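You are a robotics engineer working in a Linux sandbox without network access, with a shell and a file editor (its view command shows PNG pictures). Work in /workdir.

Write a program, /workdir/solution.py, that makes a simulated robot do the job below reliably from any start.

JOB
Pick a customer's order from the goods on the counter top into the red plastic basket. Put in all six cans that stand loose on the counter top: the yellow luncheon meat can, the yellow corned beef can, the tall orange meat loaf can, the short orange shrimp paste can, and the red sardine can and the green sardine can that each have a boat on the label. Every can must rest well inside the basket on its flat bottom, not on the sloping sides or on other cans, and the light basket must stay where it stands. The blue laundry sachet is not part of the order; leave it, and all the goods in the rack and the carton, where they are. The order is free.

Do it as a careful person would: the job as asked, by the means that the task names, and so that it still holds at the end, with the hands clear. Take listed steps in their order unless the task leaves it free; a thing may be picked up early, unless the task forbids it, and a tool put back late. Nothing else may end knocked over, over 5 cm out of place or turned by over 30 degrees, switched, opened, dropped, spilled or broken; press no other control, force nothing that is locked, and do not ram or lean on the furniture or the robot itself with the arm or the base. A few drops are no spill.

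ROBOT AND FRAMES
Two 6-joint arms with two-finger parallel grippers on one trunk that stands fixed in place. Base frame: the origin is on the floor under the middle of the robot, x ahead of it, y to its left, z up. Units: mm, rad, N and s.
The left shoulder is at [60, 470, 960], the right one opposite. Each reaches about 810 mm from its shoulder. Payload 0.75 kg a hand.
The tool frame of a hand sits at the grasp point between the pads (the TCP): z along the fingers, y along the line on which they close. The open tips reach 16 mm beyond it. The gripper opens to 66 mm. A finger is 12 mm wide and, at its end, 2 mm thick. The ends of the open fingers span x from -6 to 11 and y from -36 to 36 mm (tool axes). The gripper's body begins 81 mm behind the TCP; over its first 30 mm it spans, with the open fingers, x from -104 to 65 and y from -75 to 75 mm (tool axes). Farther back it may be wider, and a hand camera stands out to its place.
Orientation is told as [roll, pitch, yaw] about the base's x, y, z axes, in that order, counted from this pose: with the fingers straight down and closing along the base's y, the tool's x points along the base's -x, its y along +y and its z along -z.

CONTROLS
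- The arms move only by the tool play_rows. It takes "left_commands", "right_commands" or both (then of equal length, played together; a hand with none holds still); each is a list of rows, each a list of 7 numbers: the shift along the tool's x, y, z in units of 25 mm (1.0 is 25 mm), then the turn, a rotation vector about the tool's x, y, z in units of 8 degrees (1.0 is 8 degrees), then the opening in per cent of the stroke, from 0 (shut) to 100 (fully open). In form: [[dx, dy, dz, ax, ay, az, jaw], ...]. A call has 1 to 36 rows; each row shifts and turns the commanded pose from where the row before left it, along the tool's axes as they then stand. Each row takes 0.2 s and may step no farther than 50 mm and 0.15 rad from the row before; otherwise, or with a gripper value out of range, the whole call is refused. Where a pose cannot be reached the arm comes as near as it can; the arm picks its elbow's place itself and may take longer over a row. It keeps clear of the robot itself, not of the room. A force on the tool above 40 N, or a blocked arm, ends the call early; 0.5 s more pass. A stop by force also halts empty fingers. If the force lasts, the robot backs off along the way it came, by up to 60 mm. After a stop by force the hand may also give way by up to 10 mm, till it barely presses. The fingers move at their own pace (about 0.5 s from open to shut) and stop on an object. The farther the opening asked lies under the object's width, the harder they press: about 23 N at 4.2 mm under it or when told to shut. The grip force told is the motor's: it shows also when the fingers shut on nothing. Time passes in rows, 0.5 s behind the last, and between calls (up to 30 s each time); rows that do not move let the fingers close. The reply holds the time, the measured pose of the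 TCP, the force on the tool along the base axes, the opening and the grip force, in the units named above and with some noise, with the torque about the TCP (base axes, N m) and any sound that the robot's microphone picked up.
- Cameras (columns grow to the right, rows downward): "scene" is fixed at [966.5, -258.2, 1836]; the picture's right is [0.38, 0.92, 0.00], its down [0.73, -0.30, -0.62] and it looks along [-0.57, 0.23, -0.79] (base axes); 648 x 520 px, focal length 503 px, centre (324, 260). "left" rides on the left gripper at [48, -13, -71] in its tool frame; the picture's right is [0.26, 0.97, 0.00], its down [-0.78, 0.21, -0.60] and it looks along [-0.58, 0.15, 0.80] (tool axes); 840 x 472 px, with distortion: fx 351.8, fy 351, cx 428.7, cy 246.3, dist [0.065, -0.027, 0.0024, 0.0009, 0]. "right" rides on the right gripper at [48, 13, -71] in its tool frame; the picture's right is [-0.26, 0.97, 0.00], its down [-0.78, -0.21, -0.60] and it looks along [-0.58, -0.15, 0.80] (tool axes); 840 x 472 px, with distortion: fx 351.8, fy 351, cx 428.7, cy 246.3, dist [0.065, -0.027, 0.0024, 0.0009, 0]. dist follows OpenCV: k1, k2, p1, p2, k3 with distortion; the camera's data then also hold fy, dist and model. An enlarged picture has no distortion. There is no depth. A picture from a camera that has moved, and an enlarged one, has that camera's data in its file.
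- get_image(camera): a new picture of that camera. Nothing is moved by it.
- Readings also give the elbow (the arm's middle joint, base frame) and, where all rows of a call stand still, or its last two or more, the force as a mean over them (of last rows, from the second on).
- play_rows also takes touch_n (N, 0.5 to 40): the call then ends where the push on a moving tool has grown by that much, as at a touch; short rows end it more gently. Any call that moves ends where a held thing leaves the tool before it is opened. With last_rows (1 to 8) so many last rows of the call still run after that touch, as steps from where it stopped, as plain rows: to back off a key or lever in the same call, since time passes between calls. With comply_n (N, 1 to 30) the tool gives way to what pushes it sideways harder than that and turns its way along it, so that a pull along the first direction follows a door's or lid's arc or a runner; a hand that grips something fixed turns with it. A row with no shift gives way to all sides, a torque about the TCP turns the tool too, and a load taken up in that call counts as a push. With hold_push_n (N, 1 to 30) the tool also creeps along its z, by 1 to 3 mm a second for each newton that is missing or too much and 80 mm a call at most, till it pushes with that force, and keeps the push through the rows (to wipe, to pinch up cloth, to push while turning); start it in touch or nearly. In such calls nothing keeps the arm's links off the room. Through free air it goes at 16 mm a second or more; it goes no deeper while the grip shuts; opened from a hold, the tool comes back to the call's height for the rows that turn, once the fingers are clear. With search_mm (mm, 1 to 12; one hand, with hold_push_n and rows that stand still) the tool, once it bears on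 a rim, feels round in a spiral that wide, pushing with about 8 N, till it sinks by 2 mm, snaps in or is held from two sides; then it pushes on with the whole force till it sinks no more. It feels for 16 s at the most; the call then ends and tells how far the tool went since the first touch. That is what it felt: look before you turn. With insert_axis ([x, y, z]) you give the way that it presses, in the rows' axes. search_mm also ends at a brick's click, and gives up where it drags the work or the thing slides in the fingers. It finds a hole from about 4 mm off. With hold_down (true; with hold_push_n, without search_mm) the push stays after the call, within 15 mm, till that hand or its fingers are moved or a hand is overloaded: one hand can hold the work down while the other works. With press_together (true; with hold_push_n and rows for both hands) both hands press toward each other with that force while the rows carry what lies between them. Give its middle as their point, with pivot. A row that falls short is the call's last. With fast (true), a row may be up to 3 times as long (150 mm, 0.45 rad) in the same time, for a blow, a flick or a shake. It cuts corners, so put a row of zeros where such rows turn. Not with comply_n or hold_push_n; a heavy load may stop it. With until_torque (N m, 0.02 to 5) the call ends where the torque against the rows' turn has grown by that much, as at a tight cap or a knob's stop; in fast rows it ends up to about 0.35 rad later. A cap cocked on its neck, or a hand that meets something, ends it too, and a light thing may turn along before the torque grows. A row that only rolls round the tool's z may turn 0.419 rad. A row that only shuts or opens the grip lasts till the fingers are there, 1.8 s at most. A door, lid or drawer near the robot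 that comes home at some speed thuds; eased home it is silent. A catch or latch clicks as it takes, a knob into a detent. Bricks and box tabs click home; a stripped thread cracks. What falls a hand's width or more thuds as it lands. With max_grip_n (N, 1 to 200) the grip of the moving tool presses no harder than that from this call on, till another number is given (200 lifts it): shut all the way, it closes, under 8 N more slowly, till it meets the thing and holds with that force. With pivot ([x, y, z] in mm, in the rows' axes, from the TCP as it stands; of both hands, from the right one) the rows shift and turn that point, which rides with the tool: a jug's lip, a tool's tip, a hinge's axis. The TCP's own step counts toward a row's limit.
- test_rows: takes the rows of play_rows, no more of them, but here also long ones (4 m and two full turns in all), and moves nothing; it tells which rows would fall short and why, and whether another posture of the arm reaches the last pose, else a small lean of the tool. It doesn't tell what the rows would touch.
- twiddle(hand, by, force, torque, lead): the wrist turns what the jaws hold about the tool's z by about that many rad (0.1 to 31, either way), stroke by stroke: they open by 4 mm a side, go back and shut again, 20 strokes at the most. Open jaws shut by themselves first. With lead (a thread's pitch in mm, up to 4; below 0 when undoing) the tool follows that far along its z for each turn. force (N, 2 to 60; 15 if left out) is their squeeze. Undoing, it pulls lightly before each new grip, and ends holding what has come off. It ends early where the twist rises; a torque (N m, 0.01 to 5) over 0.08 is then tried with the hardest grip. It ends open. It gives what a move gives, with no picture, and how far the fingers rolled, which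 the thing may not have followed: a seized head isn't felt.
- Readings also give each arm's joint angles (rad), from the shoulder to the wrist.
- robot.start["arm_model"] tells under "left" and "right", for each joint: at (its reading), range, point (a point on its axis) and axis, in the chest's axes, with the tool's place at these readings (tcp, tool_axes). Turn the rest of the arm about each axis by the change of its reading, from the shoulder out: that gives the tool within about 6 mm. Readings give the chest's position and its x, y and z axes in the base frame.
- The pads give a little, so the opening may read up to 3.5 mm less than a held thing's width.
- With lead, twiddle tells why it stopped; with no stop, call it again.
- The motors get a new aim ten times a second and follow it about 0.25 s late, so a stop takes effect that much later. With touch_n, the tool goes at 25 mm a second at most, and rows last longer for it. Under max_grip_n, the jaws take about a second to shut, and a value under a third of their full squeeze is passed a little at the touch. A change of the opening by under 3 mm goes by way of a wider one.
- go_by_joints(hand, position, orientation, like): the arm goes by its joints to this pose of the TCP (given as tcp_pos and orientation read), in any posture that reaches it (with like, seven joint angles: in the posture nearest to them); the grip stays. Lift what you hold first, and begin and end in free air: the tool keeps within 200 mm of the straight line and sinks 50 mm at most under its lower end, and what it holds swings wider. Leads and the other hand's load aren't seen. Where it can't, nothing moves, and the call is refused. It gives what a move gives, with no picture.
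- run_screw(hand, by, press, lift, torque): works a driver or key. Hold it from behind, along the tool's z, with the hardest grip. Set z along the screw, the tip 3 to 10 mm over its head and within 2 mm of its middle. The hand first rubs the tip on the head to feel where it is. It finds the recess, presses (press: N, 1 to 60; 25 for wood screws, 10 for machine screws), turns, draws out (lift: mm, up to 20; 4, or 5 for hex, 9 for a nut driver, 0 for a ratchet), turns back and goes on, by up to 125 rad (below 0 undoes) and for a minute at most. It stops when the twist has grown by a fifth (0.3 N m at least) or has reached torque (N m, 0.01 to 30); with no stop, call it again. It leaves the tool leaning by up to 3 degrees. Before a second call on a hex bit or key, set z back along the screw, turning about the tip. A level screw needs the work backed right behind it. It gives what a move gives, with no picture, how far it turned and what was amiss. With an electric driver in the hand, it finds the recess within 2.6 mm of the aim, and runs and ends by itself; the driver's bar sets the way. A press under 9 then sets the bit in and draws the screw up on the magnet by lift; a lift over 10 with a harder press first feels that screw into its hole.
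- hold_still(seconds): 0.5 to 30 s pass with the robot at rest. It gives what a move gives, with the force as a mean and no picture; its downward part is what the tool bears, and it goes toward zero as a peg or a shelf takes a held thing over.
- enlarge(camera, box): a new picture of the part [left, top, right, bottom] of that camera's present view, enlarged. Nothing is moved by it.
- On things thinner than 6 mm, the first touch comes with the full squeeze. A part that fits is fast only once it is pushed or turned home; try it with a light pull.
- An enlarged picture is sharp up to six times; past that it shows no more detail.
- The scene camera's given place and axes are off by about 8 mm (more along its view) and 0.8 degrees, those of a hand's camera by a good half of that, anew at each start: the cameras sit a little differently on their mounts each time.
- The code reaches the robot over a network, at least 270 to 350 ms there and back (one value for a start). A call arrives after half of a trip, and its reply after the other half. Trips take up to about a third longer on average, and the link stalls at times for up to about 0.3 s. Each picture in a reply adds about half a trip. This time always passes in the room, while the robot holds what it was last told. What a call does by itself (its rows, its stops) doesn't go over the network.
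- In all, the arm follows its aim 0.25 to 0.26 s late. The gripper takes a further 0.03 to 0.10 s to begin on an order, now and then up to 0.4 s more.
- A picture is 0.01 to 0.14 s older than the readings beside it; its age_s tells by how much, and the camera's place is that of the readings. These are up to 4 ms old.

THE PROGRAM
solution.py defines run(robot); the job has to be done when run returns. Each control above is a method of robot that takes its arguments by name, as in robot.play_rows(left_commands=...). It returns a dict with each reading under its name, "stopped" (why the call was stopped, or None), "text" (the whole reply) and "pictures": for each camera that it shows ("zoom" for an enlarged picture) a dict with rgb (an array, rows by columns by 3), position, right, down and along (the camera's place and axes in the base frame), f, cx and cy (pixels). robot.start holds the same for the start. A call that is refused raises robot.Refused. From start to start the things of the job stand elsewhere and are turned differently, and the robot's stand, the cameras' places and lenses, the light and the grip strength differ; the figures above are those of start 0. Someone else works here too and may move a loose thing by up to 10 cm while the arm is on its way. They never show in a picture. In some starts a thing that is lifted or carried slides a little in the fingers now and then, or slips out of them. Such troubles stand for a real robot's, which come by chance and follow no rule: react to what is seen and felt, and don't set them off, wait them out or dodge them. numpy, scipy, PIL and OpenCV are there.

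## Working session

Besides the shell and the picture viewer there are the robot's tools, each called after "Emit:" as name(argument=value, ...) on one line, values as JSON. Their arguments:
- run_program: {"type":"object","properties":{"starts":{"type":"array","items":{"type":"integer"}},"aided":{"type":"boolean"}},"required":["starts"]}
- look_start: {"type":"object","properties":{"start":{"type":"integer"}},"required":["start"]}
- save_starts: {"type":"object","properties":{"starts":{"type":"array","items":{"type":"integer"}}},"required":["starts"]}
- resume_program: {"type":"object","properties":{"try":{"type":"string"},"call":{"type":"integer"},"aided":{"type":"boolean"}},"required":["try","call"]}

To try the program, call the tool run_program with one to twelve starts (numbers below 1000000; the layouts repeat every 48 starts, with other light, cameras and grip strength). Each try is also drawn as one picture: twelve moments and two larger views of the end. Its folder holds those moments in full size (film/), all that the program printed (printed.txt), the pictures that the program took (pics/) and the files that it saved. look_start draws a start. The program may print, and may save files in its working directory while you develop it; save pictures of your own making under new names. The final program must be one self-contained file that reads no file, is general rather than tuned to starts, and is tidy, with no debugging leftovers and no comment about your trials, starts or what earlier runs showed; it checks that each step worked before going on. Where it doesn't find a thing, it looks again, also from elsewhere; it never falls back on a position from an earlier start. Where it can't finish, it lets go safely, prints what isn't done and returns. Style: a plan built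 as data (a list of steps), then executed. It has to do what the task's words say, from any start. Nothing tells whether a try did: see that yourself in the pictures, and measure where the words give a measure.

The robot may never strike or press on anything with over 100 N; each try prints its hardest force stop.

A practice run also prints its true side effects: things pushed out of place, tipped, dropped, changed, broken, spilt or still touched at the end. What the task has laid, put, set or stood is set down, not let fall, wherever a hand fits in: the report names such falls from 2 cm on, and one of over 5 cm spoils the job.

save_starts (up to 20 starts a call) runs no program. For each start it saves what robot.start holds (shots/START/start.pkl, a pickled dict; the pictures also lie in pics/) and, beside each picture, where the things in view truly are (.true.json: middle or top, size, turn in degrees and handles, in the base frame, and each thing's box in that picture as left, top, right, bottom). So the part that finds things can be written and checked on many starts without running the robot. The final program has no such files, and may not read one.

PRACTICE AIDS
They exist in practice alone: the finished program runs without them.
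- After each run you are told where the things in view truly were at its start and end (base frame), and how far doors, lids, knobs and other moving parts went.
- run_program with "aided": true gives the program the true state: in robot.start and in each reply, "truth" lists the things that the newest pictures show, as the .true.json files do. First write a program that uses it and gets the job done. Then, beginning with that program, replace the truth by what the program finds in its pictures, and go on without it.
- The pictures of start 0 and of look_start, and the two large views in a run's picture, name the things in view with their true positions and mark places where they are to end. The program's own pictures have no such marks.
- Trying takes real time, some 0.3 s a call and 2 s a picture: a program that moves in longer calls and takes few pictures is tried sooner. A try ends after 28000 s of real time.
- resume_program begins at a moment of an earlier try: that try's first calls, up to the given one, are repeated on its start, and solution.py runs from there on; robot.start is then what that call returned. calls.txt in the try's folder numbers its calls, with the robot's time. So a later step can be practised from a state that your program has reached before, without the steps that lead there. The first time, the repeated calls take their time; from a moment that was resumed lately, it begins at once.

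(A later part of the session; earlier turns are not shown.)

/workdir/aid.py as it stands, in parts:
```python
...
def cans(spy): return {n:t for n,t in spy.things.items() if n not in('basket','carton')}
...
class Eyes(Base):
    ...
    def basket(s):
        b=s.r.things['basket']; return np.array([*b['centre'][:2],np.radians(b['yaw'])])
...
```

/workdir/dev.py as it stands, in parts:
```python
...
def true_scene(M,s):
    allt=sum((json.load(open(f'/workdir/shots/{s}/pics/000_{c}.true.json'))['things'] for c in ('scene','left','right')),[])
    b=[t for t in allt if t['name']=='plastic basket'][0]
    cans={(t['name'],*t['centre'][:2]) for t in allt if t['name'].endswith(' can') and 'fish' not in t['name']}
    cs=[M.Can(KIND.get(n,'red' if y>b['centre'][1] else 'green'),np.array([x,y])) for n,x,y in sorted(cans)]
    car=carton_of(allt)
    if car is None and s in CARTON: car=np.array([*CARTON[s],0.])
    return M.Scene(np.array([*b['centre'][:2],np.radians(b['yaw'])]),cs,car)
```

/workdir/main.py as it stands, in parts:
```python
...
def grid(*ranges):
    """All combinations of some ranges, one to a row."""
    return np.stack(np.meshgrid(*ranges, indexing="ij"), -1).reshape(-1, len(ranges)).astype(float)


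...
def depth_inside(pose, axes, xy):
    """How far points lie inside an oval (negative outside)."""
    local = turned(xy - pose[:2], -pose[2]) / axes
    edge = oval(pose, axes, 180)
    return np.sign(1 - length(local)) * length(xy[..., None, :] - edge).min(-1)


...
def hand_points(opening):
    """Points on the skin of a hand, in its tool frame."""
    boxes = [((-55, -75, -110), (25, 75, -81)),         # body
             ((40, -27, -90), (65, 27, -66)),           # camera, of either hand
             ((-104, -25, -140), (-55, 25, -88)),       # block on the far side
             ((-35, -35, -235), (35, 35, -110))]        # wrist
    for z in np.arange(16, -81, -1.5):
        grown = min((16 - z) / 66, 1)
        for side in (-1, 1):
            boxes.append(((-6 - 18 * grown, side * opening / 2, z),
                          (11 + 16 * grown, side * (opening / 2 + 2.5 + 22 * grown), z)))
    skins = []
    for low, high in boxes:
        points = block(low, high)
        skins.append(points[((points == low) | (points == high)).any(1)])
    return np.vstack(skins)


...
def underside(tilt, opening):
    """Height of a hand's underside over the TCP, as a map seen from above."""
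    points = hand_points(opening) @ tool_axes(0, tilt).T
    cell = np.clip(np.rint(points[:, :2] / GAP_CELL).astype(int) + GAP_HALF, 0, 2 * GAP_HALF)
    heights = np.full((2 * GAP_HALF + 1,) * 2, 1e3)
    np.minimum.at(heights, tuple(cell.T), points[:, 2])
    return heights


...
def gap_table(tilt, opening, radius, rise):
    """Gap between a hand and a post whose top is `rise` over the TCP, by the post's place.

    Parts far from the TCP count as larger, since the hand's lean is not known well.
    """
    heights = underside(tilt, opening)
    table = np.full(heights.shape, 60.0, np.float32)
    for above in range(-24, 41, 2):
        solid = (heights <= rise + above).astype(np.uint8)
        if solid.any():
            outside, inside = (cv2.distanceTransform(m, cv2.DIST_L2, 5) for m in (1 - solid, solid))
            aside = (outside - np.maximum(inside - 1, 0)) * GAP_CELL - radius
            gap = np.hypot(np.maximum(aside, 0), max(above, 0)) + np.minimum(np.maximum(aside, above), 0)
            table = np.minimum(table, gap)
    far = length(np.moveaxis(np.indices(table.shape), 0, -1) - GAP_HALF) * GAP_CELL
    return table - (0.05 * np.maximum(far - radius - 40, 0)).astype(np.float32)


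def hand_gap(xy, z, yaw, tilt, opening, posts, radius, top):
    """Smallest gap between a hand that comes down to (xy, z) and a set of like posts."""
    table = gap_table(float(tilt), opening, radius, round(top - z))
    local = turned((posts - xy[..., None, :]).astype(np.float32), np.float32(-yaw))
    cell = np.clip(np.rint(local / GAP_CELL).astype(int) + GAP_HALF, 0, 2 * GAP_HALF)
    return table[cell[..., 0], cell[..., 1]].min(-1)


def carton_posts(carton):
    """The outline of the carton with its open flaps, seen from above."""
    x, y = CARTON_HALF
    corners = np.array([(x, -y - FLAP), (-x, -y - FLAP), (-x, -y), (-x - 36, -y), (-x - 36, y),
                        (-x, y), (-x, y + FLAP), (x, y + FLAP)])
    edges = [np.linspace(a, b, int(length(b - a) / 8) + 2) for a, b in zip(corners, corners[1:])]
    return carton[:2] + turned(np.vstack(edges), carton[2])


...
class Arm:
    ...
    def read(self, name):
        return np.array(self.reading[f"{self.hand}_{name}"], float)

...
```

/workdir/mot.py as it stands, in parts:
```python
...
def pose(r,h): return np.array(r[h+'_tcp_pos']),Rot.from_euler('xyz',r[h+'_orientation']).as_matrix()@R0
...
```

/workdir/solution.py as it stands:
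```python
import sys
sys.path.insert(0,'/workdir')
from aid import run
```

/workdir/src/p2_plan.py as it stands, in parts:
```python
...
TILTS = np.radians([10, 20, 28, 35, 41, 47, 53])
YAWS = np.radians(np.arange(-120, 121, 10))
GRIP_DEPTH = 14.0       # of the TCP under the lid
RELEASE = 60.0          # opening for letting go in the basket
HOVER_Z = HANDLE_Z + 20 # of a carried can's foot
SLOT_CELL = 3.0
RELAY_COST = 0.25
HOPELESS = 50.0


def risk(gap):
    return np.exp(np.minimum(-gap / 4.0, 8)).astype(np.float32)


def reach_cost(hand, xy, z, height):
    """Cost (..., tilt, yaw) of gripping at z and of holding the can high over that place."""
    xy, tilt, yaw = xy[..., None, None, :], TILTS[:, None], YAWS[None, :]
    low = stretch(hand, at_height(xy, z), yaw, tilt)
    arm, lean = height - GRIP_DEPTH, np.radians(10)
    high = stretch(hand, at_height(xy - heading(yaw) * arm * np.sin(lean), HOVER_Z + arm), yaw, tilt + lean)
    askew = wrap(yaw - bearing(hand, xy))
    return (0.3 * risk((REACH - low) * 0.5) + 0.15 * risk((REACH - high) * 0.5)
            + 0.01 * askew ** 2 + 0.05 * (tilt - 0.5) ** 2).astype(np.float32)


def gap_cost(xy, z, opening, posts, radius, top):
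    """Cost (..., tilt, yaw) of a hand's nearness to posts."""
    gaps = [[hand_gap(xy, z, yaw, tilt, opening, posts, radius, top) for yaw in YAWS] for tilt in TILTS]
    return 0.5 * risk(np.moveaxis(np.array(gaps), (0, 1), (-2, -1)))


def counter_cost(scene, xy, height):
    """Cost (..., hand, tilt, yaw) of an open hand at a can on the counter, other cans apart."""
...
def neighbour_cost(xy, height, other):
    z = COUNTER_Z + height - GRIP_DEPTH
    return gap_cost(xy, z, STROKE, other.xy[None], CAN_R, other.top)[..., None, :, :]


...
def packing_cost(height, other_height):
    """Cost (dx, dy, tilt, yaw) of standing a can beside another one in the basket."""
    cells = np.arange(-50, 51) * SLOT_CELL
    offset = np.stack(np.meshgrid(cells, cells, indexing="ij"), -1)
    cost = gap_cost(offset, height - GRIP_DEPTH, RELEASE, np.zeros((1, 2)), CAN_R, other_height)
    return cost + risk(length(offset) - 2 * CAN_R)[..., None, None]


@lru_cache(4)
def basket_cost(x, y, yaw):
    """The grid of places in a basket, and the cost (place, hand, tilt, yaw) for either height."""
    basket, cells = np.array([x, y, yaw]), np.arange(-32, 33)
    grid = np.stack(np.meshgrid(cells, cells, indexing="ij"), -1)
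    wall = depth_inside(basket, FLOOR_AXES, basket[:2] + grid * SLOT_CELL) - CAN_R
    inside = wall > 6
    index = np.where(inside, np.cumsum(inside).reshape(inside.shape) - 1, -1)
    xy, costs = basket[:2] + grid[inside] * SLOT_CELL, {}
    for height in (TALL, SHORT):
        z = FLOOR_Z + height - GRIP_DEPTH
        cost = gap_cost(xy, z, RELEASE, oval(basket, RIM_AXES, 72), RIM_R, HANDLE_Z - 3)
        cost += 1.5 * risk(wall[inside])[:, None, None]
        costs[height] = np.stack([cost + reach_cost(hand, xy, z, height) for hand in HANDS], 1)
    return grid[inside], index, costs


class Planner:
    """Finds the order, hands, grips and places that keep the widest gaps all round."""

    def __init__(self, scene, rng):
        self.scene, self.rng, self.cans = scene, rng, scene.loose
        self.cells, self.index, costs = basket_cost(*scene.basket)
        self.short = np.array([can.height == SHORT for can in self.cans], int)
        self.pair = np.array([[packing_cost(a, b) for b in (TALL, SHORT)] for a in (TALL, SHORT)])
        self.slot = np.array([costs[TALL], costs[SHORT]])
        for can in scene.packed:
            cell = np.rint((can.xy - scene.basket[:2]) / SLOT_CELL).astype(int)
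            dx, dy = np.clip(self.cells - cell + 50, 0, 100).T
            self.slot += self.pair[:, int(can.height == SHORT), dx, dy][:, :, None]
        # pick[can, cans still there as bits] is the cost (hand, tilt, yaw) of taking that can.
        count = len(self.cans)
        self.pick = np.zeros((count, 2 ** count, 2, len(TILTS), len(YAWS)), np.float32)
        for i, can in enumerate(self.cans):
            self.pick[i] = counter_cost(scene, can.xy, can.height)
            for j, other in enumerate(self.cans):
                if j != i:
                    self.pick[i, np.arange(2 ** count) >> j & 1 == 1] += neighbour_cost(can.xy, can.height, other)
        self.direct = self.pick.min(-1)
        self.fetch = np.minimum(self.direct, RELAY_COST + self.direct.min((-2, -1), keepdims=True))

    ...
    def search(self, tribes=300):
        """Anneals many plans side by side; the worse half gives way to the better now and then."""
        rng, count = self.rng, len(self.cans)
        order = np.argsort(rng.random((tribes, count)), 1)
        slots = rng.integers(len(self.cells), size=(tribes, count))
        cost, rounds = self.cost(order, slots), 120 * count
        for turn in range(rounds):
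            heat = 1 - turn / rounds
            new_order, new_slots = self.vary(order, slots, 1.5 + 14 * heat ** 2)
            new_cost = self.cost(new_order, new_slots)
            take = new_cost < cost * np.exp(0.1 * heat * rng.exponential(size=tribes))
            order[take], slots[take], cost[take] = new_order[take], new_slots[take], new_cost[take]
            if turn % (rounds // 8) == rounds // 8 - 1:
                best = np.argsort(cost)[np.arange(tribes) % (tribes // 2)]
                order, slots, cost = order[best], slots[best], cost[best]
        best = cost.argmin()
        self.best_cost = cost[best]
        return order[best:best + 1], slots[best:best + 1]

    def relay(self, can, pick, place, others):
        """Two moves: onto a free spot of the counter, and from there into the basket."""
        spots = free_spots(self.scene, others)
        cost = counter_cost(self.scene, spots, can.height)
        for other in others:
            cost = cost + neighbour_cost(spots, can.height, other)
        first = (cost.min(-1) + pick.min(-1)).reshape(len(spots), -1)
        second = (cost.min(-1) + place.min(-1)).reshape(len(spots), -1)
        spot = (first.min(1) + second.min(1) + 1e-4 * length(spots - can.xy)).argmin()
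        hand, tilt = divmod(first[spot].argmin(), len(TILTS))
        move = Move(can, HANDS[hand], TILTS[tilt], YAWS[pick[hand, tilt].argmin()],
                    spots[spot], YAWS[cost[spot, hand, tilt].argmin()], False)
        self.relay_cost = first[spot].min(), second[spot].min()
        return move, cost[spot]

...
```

```bash
cd /workdir && cp -r src src_old && cat > src/p0_head.py <<'E'
"""Picks the six loose cans from the counter top into the red basket.

The counter is surveyed in pictures, a list of moves is planned from a model of
the arms and hands, and the moves are carried out one by one under the eye of
the hand cameras. The counter is surveyed again after every move; where it is
not as the plan expects, the rest is planned anew from what is seen.
"""
from collections import Counter
from contextlib import suppress
from copy import copy
from dataclasses import dataclass, replace
from functools import lru_cache, partial
from itertools import combinations, product

import cv2
import numpy as np
from scipy.spatial.transform import Rotation

# Sizes, in mm.
COUNTER_Z = 920.0
CAN_R = 27.0
TALL, SHORT = 87.5, 54.0
FLOOR_Z = COUNTER_Z + 3.0           # the basket's flat bottom
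FLOOR_AXES = (123.0, 91.0)
RIM_AXES = (134.3, 99.5)
RIM_R = 3.5
RIM_Z = COUNTER_Z + 86.0
HANDLE_AXES = (133.0, 95.0)         # the handle lies folded on one half of the rim
HANDLE_Z = RIM_Z + 8.0
CARTON_HALF = (95.0, 125.0)
CARTON_Z = COUNTER_Z + 103.0
SIDE_FLAP, FRONT_FLAP = 95.0, 36.0  # how far they stand out

SHOULDER = {"left": np.array([60.0, 470.0, 960.0]), "right": np.array([60.0, -470.0, 960.0])}
HANDS = tuple(SHOULDER)
ARM = 605.8                         # shoulder to wrist, stretched
REACH = 594.0                       # as far as it is stretched here
HAND = 200.0                        # wrist to TCP
STROKE = 66.0
GRIP_DEPTH = 14.0                   # of the TCP under the lid
UP = np.array([0.0, 0.0, 1.0])

ORDER = ("yellow", "yellow", "orange", "short", "red", "green")


@dataclass(eq=False)
class Can:
    """A can on the counter or in the basket; if it lies, `lying` is the heading from foot to lid."""
    kind: str
    xy: np.ndarray
    in_basket: bool = False
    lying: float = None

    @property
    def upright(self):
        return self.lying is None

    @property
    def height(self):
        return SHORT if self.kind == "short" else TALL

    @property
    def ground(self):
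        return FLOOR_Z if self.in_basket else COUNTER_Z

    @property
    def top(self):
        return self.ground + (self.height if self.upright else 2 * CAN_R)

    @property
    def middle(self):
        return at_height(self.xy, (self.ground + self.top) / 2)

    @property
    def axis(self):
        return UP if self.upright else at_height(heading(self.lying), 0)

    @property
    def lid(self):
        return self.middle + self.axis * self.height / 2

    @property
    def foot(self):
        return self.middle - self.axis * self.height / 2


@dataclass
class Scene:
    """What stands on the counter. The basket is (x, y, yaw); `bounds` outlines known counter."""
    basket: np.ndarray
    cans: list
    carton: np.ndarray = None
    sachet: np.ndarray = None
    bounds: np.ndarray = None

    @property
    def packed(self):
        return [can for can in self.cans if can.in_basket and can.upright]

    @property
    def missing(self):
        return list((Counter(ORDER) - Counter(can.kind for can in self.cans)).elements())

    def nearest(self, can):
        return min(self.cans, key=lambda other: length(other.xy - can.xy))

    def without(self, can):
        gone = self.nearest(can)
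        return replace(self, cans=[other for other in self.cans if other is not gone])

    def adding(self, can):
        return replace(self, cans=self.cans + [can])


@dataclass
class Move:
    """One step of the plan: a hand takes a can and sets it down as `goal`.

    `pick` and `place` are the hand's yaw, tilt and roll. The hand comes from above, or,
    if `slanting`, along its fingers. A can that is `drawn` stays on the counter all the way.
    """
    hand: str
    can: Can
    pick: np.ndarray
    goal: Can
    place: np.ndarray
    depth: float = GRIP_DEPTH
    slanting: bool = False
    drawn: bool = False


E
cat > src/p1_geom.py <<'E'
# ---------------------------------------------------------------- geometry

def heading(yaw):
    return np.stack([np.cos(yaw), np.sin(yaw)], -1)


def turned(xy, yaw):
    x, y, c, s = xy[..., 0], xy[..., 1], np.cos(yaw), np.sin(yaw)
    return np.stack([c * x - s * y, s * x + c * y], -1)


def at_height(xy, z):
    xy = np.asarray(xy, float)
    return np.concatenate([xy, np.broadcast_to(z, xy.shape[:-1])[..., None]], -1)


def length(v):
    return np.linalg.norm(v, axis=-1)


def unit(v):
    return v / np.maximum(length(v), 1e-9)[..., None]


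def dot(a, b):
    return (a * b).sum(-1)


def wrap(angle):
    return (angle + np.pi) % (2 * np.pi) - np.pi


def rotation(vector):
    return Rotation.from_rotvec(vector).as_matrix()


def turning(a, b):
    """The least rotation that takes one direction to another."""
    return rotation(unit(np.cross(a, b)) * np.arccos(np.clip(dot(a, b), -1, 1))[..., None])


def grid(*ranges):
    """All combinations of some ranges, one to a row."""
    return np.stack(np.meshgrid(*ranges, indexing="ij"), -1).reshape(-1, len(ranges)).astype(float)


def oval(pose, axes, count):
    """Points round an oval at (x, y) or (x, y, yaw)."""
    ring = heading(np.linspace(0, 2 * np.pi, count, endpoint=False)) * axes
    return pose[..., None, :2] + turned(ring, pose[..., 2:3].sum(-1, keepdims=True))


def depth_inside(pose, axes, xy):
    """How far points lie inside an oval (negative outside)."""
    local = turned(xy - pose[:2], -pose[2]) / axes
    return np.sign(1 - length(local)) * length(xy[..., None, :] - oval(pose, axes, 180)).min(-1)


def tool_axes(yaw, tilt, roll=0.0):
    """The fingers lean by `tilt` from straight down toward `yaw`; without roll they close level."""
    angles = np.stack(np.broadcast_arrays(roll, -tilt, yaw), -1)
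    matrices = Rotation.from_euler("xyz", angles.reshape(-1, 3)).as_matrix()
    return matrices.reshape(angles.shape + (3,)) * (-1, 1, -1)


def tool_angles(axes):
    return Rotation.from_matrix(axes * (-1, 1, -1)).as_euler("xyz")[..., ::-1] * (1, -1, 1)


def bearing(hand, xy):
    offset = xy[..., :2] - SHOULDER[hand][:2]
    return np.arctan2(offset[..., 1], offset[..., 0])


def posture(hand, tcp, axes):
    """The elbow's and the wrist's place from the shoulder, and the level axis that the arm bends about."""
    wrist = tcp - HAND * axes[..., 2] - SHOULDER[hand]
    side = unit(np.cross(UP, wrist))
    sag = np.sqrt(np.maximum(ARM ** 2 - dot(wrist, wrist), 0))[..., None]
    return (wrist + sag * np.cross(unit(wrist), side)) / 2, wrist, side


def stretch(hand, tcp, axes):
    """Shoulder-to-wrist distance of a pose; beyond reach where a wrist joint would be cramped."""
    elbow, wrist, side = posture(hand, tcp, axes)
    forearm = unit(wrist - elbow)
    bend, hinge = dot(forearm, axes[..., 2]), unit(np.cross(forearm, axes[..., 2]))
    good = ((length(wrist[..., :2]) > 110) & (bend < 0.96) & (bend > -0.53)
            & (dot(hinge, side) > -0.2) & (dot(hinge, axes[..., 1]) > -0.85))
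    return np.where(good, length(wrist), 2 * ARM)


@lru_cache(None)
def hand_points(opening, spacing):
    """Points on the skin of a hand, in its tool frame."""
    boxes = [((-55, -75, -110), (25, 75, -81)),         # body
             ((40, -27, -90), (65, 27, -66)),           # camera, of either hand
             ((-104, -25, -140), (-55, 25, -88)),       # block on the far side
             ((-35, -35, -235), (35, 35, -110))]        # wrist
    for z, side in product(np.arange(16, -81, -spacing), (-1, 1)):
        grown = min((16 - z) / 66, 1)
        boxes.append(((-6 - 18 * grown, side * opening / 2, z),
                      (11 + 16 * grown, side * (opening / 2 + 2.5 + 22 * grown), z)))
    skins = []
    for low, high in boxes:
        points = grid(*(np.linspace(a, b, int(np.ceil(abs(b - a) / spacing)) + 1) for a, b in zip(low, high)))
        skins.append(points[((points == low) | (points == high)).any(1)])
    return np.vstack(skins)


GAP_CELL, GAP_HALF = 2.0, 120


@lru_cache(None)
def underside(tilt, opening):
    """Height of a hand's underside over the TCP, as a map seen from above."""
    points = hand_points(opening, 1.4) @ tool_axes(0, tilt).T
    cell = np.clip(np.rint(points[:, :2] / GAP_CELL).astype(int) + GAP_HALF, 0, 2 * GAP_HALF)
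    heights = np.full((2 * GAP_HALF + 1,) * 2, 1e3)
    np.minimum.at(heights, tuple(cell.T), points[:, 2])
    return heights


@lru_cache(None)
def gap_table(tilt, opening, radius, rise):
    """Gap between a hand and a post whose top is `rise` over the TCP, by the post's place.

    Parts far from the TCP count as larger, since the hand's lean is not known well.
    """
    heights = underside(tilt, opening)
    table = np.full(heights.shape, 60.0, np.float32)
    for above in range(-24, 41, 2):
        solid = (heights <= rise + above).astype(np.uint8)
        if solid.any():
            outside, inside = (cv2.distanceTransform(m, cv2.DIST_L2, 5) for m in (1 - solid, solid))
            aside = (outside - np.maximum(inside - 1, 0)) * GAP_CELL - radius
            table = np.minimum(table, corner_gap(aside, above))
    far = length(np.moveaxis(np.indices(table.shape), 0, -1) - GAP_HALF) * GAP_CELL
    return table - (0.05 * np.maximum(far - radius - 40, 0)).astype(np.float32)


def corner_gap(a, b):
    """Distance from a solid's corner, given the distances from its two faces."""
    return np.hypot(np.maximum(a, 0), np.maximum(b, 0)) + np.minimum(np.maximum(a, b), 0)


def hand_gap(xy, z, yaw, tilt, opening, posts, radius, top):
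    """Smallest gap between a hand that comes down to (xy, z) and a set of like posts."""
    table = gap_table(float(tilt), opening, radius, round(top - z))
    local = turned((posts - xy[..., None, :]).astype(np.float32), np.float32(-yaw))
    cell = np.clip(np.rint(local / GAP_CELL).astype(int) + GAP_HALF, 0, 2 * GAP_HALF)
    return table[cell[..., 0], cell[..., 1]].min(-1)


def carton_posts(carton):
    """The outline of the carton with its open flaps, seen from above."""
    x, y = CARTON_HALF
    half = np.array([(x, y + SIDE_FLAP), (-x, y + SIDE_FLAP), (-x, y), (-x - FRONT_FLAP, y)])
    corners = np.vstack([half, half[::-1] * (1, -1)])
    return carton + np.vstack([np.linspace(a, b, int(length(b - a) / 8) + 2) for a, b in zip(corners, corners[1:])])


def carton_gap(carton, points):
    """Distance of points from the carton: its box with the hanging front flap, and its level side flaps."""
    (x, y), (dx, dy, z) = CARTON_HALF, np.moveaxis(points - at_height(carton, CARTON_Z), -1, 0)
    box = corner_gap(corner_gap(abs(dx + FRONT_FLAP / 2) - x - FRONT_FLAP / 2, abs(dy) - y), z)
    flaps = corner_gap(corner_gap(abs(dx) - x, abs(dy) - y - SIDE_FLAP), abs(z + 6) - 6)
    return np.minimum(box, flaps)


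def clearance(scene, points):
    """Distance of points from the basket, the carton and the cans."""
    z = points[..., 2]
    axes = np.add(FLOOR_AXES, np.clip((z[..., None] - FLOOR_Z) / (RIM_Z - FLOOR_Z), 0, 1) * np.subtract(RIM_AXES, FLOOR_AXES))
    local = turned(points[..., :2] - scene.basket[:2], -scene.basket[2]) / axes
    wall = (length(local) - 1) / np.maximum(length(unit(local) / axes), 1e-3)
    gap = corner_gap(abs(wall) - RIM_R, z - HANDLE_Z)
    if scene.carton is not None:
        gap = np.minimum(gap, carton_gap(scene.carton, points))
    for can in scene.cans:
        along = dot(points - can.middle, can.axis)
        across = length(points - can.middle - along[..., None] * can.axis)
        gap = np.minimum(gap, corner_gap(across - CAN_R, abs(along) - can.height / 2))
    return gap


E
python3 - <<'E'
s=open('/workdir/src/p2_plan.py').read()
s=s.replace("GRIP_DEPTH = 14.0       # of the TCP under the lid\n","")
s=s.replace("HOVER_Z = HANDLE_Z + 20 # of a carried can's foot","HOVER_Z = CARTON_Z + 14     # of a carried can's foot").replace("RELEASE = 60.0          #","RELEASE = 60.0              #")
s=s.replace("HOPELESS = 50.0\n","TOO_RISKY = 1.5             # the cost of a grip that would overlap something by a few mm\n")
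s=s.replace('''    low = stretch(hand, at_height(xy, z), yaw, tilt)
''','''    low = stretch(hand, at_height(xy, z), tool_axes(yaw, tilt))
''')
s=s.replace('''    high = stretch(hand, at_height(xy - heading(yaw) * arm * np.sin(lean), HOVER_Z + arm), yaw, tilt + lean)
    askew = wrap(yaw - bearing(hand, xy))
    return (0.3 * risk((REACH - low) * 0.5) + 0.15 * risk((REACH - high) * 0.5)
            + 0.01 * askew ** 2 + 0.05 * (tilt - 0.5) ** 2).astype(np.float32)
''','''    high = stretch(hand, at_height(xy - heading(yaw) * arm * np.sin(lean), HOVER_Z + arm), tool_axes(yaw, tilt + lean))
    askew = abs(wrap(yaw - bearing(hand, xy)))
    return (0.3 * risk((REACH - low) * 0.5) + 0.15 * risk((REACH - high) * 0.5)
            + 0.01 * askew ** 2 + (askew > 1.7) + 0.05 * (tilt - 0.5) ** 2).astype(np.float32)
''')
s=s.replace('''        self.scene, self.rng, self.cans = scene, rng, scene.loose
''','''        self.scene, self.rng, self.cans = scene, rng, cans
''').replace("def __init__(self, scene, rng):","def __init__(self, scene, cans, rng):")
s=s.replace('''            self.pick[i] = counter_cost(scene, can.xy, can.height)
''','''            self.pick[i] = counter_cost(scene, can.xy, can.height)
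            for other in self.staying:
                self.pick[i] += neighbour_cost(can.xy, can.height, other)
''')
s=s.replace('''        self.cells, self.index, costs = basket_cost(*scene.basket)
''','''        self.staying = [can for can in scene.cans if can not in cans and not can.in_basket]
        self.cells, self.index, costs = basket_cost(*scene.basket)
''')
s=s.replace('''    return gap_cost(xy, z, STROKE, other.xy[None], CAN_R, other.top)[..., None, :, :]
''','''    return gap_cost(xy, z, STROKE, np.array([other.lid, other.foot])[:, :2], CAN_R, other.top)[..., None, :, :]
''')
s=s.replace("        self.best_cost = cost[best]\n","")
s=s.replace("@lru_cache(4)\ndef basket_cost","def basket_cost").replace('def basket_cost(x, y, yaw):','def basket_cost(basket):').replace("basket_cost(*scene.basket)","basket_cost(scene.basket)")
s=s.replace('''    basket, cells = np.array([x, y, yaw]), np.arange(-32, 33)
    grid = np.stack(np.meshgrid(cells, cells, indexing="ij"), -1)
    wall = depth_inside(basket, FLOOR_AXES, basket[:2] + grid * SLOT_CELL) - CAN_R
    inside = wall > 6
    index = np.where(inside, np.cumsum(inside).reshape(inside.shape) - 1, -1)
    xy, costs = basket[:2] + grid[inside] * SLOT_CELL, {}
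''','''    cells = grid(np.arange(-32, 33), np.arange(-32, 33)).astype(int)
    wall = depth_inside(basket, FLOOR_AXES, basket[:2] + cells * SLOT_CELL) - CAN_R
    inside = wall > 5
    index = np.where(inside, np.cumsum(inside) - 1, -1).reshape(65, 65)
    xy, costs = basket[:2] + cells[inside] * SLOT_CELL, {}
''').replace("    return grid[inside], index, costs","    return cells[inside], index, costs")
s=s.replace('''    cells = np.arange(-50, 51) * SLOT_CELL
    offset = np.stack(np.meshgrid(cells, cells, indexing="ij"), -1)
''','''    offset = grid(np.arange(-50, 51), np.arange(-50, 51)).reshape(101, 101, 2) * SLOT_CELL
''')
a=s.index('    def relay(self'); 
s=s[:a]+'''    def relay(self, can, pick, place, scene):
        """A move onto a free spot of the counter, and the cost of taking the can from there."""
        spots, spot_cost = free_spots(scene)
        cost = counter_cost(scene, spots, can.height)
        for other in scene.cans:
            cost = cost + neighbour_cost(spots, can.height, other)
        first, second = ((cost.min(-1) + end.min(-1)).reshape(len(spots), -1) for end in (pick, place))
        spot = (first.min(1) + second.min(1) + spot_cost).argmin()
        return best_move(can, pick, replace(can, xy=spots[spot]), cost[spot])[0], cost[spot]

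    def plan(self):
        order, slots = self.search()
        moves, scene = [], self.scene
        for slot, (i, left, place) in zip(slots[0], self.steps(order, slots)):
            can, pick, place = self.cans[i[0]], self.pick[i[0], left[0]], place[0]
            goal = Can(can.kind, scene.basket[:2] + self.cells[slot] * SLOT_CELL, in_basket=True)
            move, cost = best_move(can, pick, goal, place)
            steps, scene = [move], scene.without(can)
            if (self.fetch[i[0], left[0]] + place.min(-1)).min() < cost:
                first, pick = self.relay(can, pick, place, scene)
                second, relayed_cost = best_move(first.goal, pick, goal, place)
                if relayed_cost + RELAY_COST / 2 < cost:
                    steps = [first, second]
            moves, scene = moves + steps, scene.adding(goal)
        return moves


def best_move(can, pick, goal, place):
    """The move that costs least, given the costs (hand, tilt, yaw) at both of its ends, and that cost."""
    total = pick.min(-1) + place.min(-1)
    hand, tilt = divmod(total.argmin(), len(TILTS))
    first, last = (np.array([YAWS[end[hand, tilt].argmin()], TILTS[tilt], 0]) for end in (pick, place))
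    return Move(HANDS[hand], can, first, goal, last), total.min()


def free_spots(scene):
    """Bare places on the counter, and a cost that is least far from other things and from its bounds."""
    spots = grid(np.arange(200, 760, 12), np.arange(-560, 700, 12))
    inside = np.array([cv2.pointPolygonTest(scene.bounds, tuple(spot), True) for spot in spots]) - CAN_R
    gap = np.minimum(clearance(scene, at_height(spots, RIM_Z)), clearance(scene, at_height(spots, COUNTER_Z + CAN_R)))
    if scene.sachet is not None:
        gap = np.minimum(gap, length(spots - scene.sachet) - 50)
    free = (inside > 0) & (gap > CAN_R + 20) & (depth_inside(scene.basket, RIM_AXES, spots) < 0)
    return spots[free], 0.05 * (np.exp(-inside / 30) + np.exp((CAN_R - gap) / 40))[free]


'''
open('/workdir/src/p2_plan.py','w').write(s)
E
cat > src/p2b_awkward.py <<'E'
def slanting_cost(scene, tcp, axes, ground):
    """Cost (pose, hand) of an open hand that comes along its fingers to each of some poses."""
    tcp, fingers = np.broadcast_arrays(tcp, axes[..., 2])
    yaw, _, roll = tool_angles(axes).T
    costs = []
    for hand in HANDS:
        span = np.max([stretch(hand, tcp + way, axes) for way in (0, -90 * fingers, 50 * UP - 90 * fingers)], 0)
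        askew = abs(wrap(yaw - bearing(hand, tcp)))
        costs.append(risk((REACH - span) * 0.5) + 0.01 * askew ** 2 + 0.2 * roll ** 2 + HOPELESS * (askew > 2.4))
    costs = np.stack(costs, -1)
    points = hand_points(STROKE, 9.0)
    doubt = 0.04 * np.maximum(length(points) - 40, 0)
    for i in np.flatnonzero(costs.min(-1) < TOO_RISKY):
        skin = tcp[i] + points @ axes[i].T
        gap = (skin[:, 2] - ground - doubt).min()
        if gap > 0:
            way = skin - np.array([0, 25, 55, 90])[:, None, None] * fingers[i]
            near = way[..., 2] < CARTON_Z + 30
            gap = (clearance(scene, way[near]) - np.broadcast_to(doubt, near.shape)[near]).min(initial=gap + 4)
        costs[i] += 0.5 * risk(gap) + HOPELESS * (gap < -4)
    return costs


def grips(scene, can, tilts, depths):
    """Ways to grip a can across, best first: (cost, hand, tilt to its axis, depth, tool angles)."""
    options = grid(np.radians(np.arange(-180, 180, 10)), tilts, depths)
    axes = turning(UP, can.axis) @ tool_axes(options[:, 0], options[:, 1])
    usable = (axes[:, 2, 2] < -0.25) & (abs(axes[:, 2, 1]) < 0.55)
    options, axes = options[usable], axes[usable]
    costs = slanting_cost(scene, can.lid - options[:, 2:] * can.axis, axes, can.ground)
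    order = np.unravel_index(np.argsort(costs, None)[:(costs < TOO_RISKY).sum()], costs.shape)
    return [(costs[i, hand], HANDS[hand], *options[i, 1:], tool_angles(axes[i])) for i, hand in zip(*order)]


def open_spots(scene, count):
    """A few of the freest spots, spread over the counter."""
    spots, cost = free_spots(scene)
    for _ in range(count):
        if len(spots):
            best = spots[cost.argmin()]
            yield best
            apart = length(spots - best) > 60
            spots, cost = spots[apart], cost[apart]


def stand_up(scene, can):
    """A move that stands a lying can on a free spot, or else lays it where that can be done next."""
    scene = scene.without(can)
    spots, yaws = np.array(list(open_spots(scene, 14))).reshape(-1, 2), np.radians(np.arange(-150, 151, 20))
    depths = (18, 30, 44) if can.height == TALL else (20, 27)

    @lru_cache(None)
    def placing(tilt, depth, upright):
        """For either hand, the least cost of setting the can down, with its goal and tool angles."""
        spot, yaw = grid(np.arange(len(spots)), yaws).T
        xy = spots[spot.astype(int)]
        goal = Can(can.kind, xy, lying=None if upright else yaw + np.pi * (tilt < 0))
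        axes = tool_axes(yaw, tilt if upright else tilt - np.sign(tilt) * np.pi / 2)
        costs = slanting_cost(scene, goal.lid - depth * goal.axis, axes, COUNTER_Z) + 0.003 * spot[:, None]
        if not upright:
            costs += np.stack([risk(450 - length(xy - SHOULDER[hand][:2])) for hand in HANDS], -1)
        return {hand: (cost.min(), Can(can.kind, xy[i], lying=None if upright else goal.lying[i]), tool_angles(axes[i]))
                for hand, cost, i in zip(HANDS, costs.T, costs.argmin(0))}

    for upright, tilts in ((True, np.arange(35, 81, 9)), (False, np.arange(45, 136, 15))) if len(spots) else ():
        best, move = TOO_RISKY / 2 if upright else TOO_RISKY, None
        for cost, hand, tilt, depth, pick in grips(scene, can, np.radians(np.r_[tilts, -tilts]), depths):
            if cost < best:
                more, goal, place = placing(tilt, depth, upright)[hand]
                if cost + more < best:
                    best, move = cost + more, Move(hand, can, pick, goal, place, depth, slanting=True)
        if move:
            return move
    return None


def draw_out(scene, can):
    """A move that grips a can low down and draws it out from under the carton's flap."""
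    scene = scene.without(can)
    for _, hand, _, depth, pick in grips(scene, can, np.radians(np.arange(40, 76, 5)), (30, 38, 46, 54)):
        way = can.xy - np.arange(0, 121, 8)[:, None] * heading(pick[0])
        gaps = clearance(scene, at_height(way, COUNTER_Z + 40)) - CAN_R
        free = carton_gap(scene.carton, at_height(way, CARTON_Z)) > CAN_R + 22
        for end in np.flatnonzero(free)[:1]:
            goal = replace(can, xy=way[end])
            cost = slanting_cost(scene, goal.lid - depth * UP, tool_axes(*pick)[None], COUNTER_Z)[0, HANDS.index(hand)]
            if cost < TOO_RISKY and gaps[:end + 1].min() > min(gaps[0], 5) - 1:
                return Move(hand, can, pick, goal, pick, depth, slanting=True, drawn=True)
    return None


def make_plan(scene, rng):
    """The list of moves that packs the order, as far as it can be foreseen."""
    awkward, ready = [], []
    for can in scene.cans:
        if not can.upright:
            awkward.append(partial(stand_up, scene, can))
        elif scene.carton is not None and carton_gap(scene.carton, at_height(can.xy, CARTON_Z)) < CAN_R + 4:
            awkward.append(partial(draw_out, scene, can))
        elif not can.in_basket:
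            ready.append(can)
    for solve in awkward:
        move = solve()
        if move:
            return [move] + make_plan(scene.without(move.can).adding(move.goal), rng)[:6 * move.goal.upright]
    return Planner(scene, ready, rng).plan() if ready else []


E
sed -i 's/^TOO_RISKY = 1.5 .*/&\nHOPELESS = 100.0/' src/p2_plan.py; mv src/p2_plan.py src/p2a_plan.py; sed -i 's/return np.array(\[\*t\[.centre.\]\[:2\],0.\])/return np.array(t["centre"][:2])/; s/t\[.centre.\]\[1\],0.\])/t["centre"][1]])/; s/t\[.centre.\]\[1\]-32,0.\])/t["centre"][1]-32])/; s/car=np.array(\[\*CARTON\[s\],0.\])/car=np.array(CARTON[s],float)/' dev.py; cat dev.py | head -9
```

```text
import json, numpy as np
KIND={'luncheon meat can':'yellow','corned beef can':'yellow','meat loaf can':'orange','shrimp paste can':'short'}
def carton_of(things):
    for t in things:
        if t['name']=='sardine carton': return np.array(t["centre"][:2])
        if t['name']=='sardine carton front flap': return np.array([t['centre'][0]+112,t["centre"][1]])
        if t['name']=='card drawer': return np.array([t['centre'][0]+257,t["centre"][1]-32])
CARTON={0:(805,400),4:(805,400),5:(755,400),8:(755,400)}
def true_scene(M,s):
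```

```bash
cd /workdir && ls -la . src src_old t && cat build.sh use.sh && wc -l src/*
```

```text
.:
total 168
drwxr-xr-x 11 agent agent  4096 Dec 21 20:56 .
drwxr-xr-x 22 root  root   4096 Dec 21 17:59 ..
drwxr-xr-x  2 agent agent  4096 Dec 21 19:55 __pycache__
-rw-r--r--  1 agent agent  5343 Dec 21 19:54 aid.py
-rw-r--r--  1 agent agent    37 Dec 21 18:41 build.sh
-rw-r--r--  1 agent agent  1103 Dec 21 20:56 dev.py
-rw-r--r--  1 agent agent  2069 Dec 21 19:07 exp1.py
-rw-r--r--  1 agent agent   824 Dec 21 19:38 exp2.py
-rw-r--r--  1 agent agent   929 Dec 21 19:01 kin.py
-rw-r--r--  1 agent agent  1345 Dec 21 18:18 lib.py
-rw-r--r--  1 agent agent 46966 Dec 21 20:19 main.py
-rw-r--r--  1 agent agent   539 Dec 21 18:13 mont.py
-rw-r--r--  1 agent agent  1818 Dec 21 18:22 mot.py
drwxr-xr-x  2 agent agent  4096 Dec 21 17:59 pics
drwxr-xr-x 33 agent agent  4096 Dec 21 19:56 runs
drwxr-xr-x 38 agent agent  4096 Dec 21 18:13 shots
-rw-r--r--  1 agent agent   811 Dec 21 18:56 showlog.py
-rw-r--r--  1 agent agent    61 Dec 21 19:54 solution.py
drwxr-xr-x  2 agent agent  4096 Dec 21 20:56 src
drwxr-xr-x  2 agent agent  4096 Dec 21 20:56 src_old
drwxr-xr-x  3 agent agent  4096 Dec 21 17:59 start0
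drwxr-xr-x  2 agent agent  4096 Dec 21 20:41 t
-rw-r--r--  1 agent agent   876 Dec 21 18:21 t1.py
-rw-r--r--  1 agent agent  1457 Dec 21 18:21 t2.py
-rw-r--r--  1 agent agent   749 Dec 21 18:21 t3.py
-rw-r--r--  1 agent agent   810 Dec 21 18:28 t4.py
-rw-r--r--  1 agent agent   675 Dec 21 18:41 tplan.py
-rw-r--r--  1 agent agent    96 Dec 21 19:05 use.sh
drwxr-xr-x  2 agent agent  4096 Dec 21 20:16 v
-rw-r--r--  1 agent agent  3567 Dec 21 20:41 vis.py

src:
total 80
drwxr-xr-x  2 agent agent  4096 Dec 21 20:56 .
drwxr-xr-x 11 agent agent  4096 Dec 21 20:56 ..
-rw-r--r--  1 agent agent  3863 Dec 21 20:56 p0_head.py
-rw-r--r--  1 agent agent  7591 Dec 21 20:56 p1_geom.py
-rw-r--r--  1 agent agent 10140 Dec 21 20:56 p2a_plan.py
-rw-r--r--  1 agent agent  5567 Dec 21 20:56 p2b_awkward.py
-rw-r--r--  1 agent agent  9134 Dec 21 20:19 p3a_view.py
-rw-r--r--  1 agent agent  5520 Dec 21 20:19 p3b_find.py
-rw-r--r--  1 agent agent  1685 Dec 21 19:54 p3c_eyes.py
-rw-r--r--  1 agent agent  6118 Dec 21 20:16 p4_arm.py
-rw-r--r--  1 agent agent  5663 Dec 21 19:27 p5_job.py

src_old:
total 72
drwxr-xr-x  2 agent agent  4096 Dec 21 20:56 .
drwxr-xr-x 11 agent agent  4096 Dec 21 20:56 ..
-rw-r--r--  1 agent agent  2867 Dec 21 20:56 p0_head.py
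-rw-r--r--  1 agent agent  5855 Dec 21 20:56 p1_geom.py
-rw-r--r--  1 agent agent 10124 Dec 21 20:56 p2_plan.py
-rw-r--r--  1 agent agent  9134 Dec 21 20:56 p3a_view.py
-rw-r--r--  1 agent agent  5520 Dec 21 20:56 p3b_find.py
-rw-r--r--  1 agent agent  1685 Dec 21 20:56 p3c_eyes.py
-rw-r--r--  1 agent agent  6118 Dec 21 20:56 p4_arm.py
-rw-r--r--  1 agent agent  5663 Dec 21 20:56 p5_job.py

t:
total 44
drwxr-xr-x  2 agent agent 4096 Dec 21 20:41 .
drwxr-xr-x 11 agent agent 4096 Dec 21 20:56 ..
-rw-r--r--  1 agent agent 1734 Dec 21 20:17 bask.py
-rw-r--r--  1 agent agent 1929 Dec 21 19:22 camerr.py
-rw-r--r--  1 agent agent 2069 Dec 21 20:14 col.py
-rw-r--r--  1 agent agent  953 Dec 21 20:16 crop.py
-rw-r--r--  1 agent agent  397 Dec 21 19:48 depth.py
-rw-r--r--  1 agent agent 1789 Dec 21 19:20 fing.py
-rw-r--r--  1 agent agent 2231 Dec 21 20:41 reg.py
-rw-r--r--  1 agent agent 1339 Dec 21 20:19 surv.py
-rw-r--r--  1 agent agent 1375 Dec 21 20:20 surv2.py
cd /workdir; cat src/p*.py > main.py
printf "import sys\nsys.path.insert(0,'/workdir')\nfrom $1 import run\n" > /workdir/solution.py
  131 src/p0_head.py
  186 src/p1_geom.py
  188 src/p2a_plan.py
  108 src/p2b_awkward.py
  178 src/p3a_view.py
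  107 src/p3b_find.py
   32 src/p3c_eyes.py
  127 src/p4_arm.py
  127 src/p5_job.py
 1184 total
```

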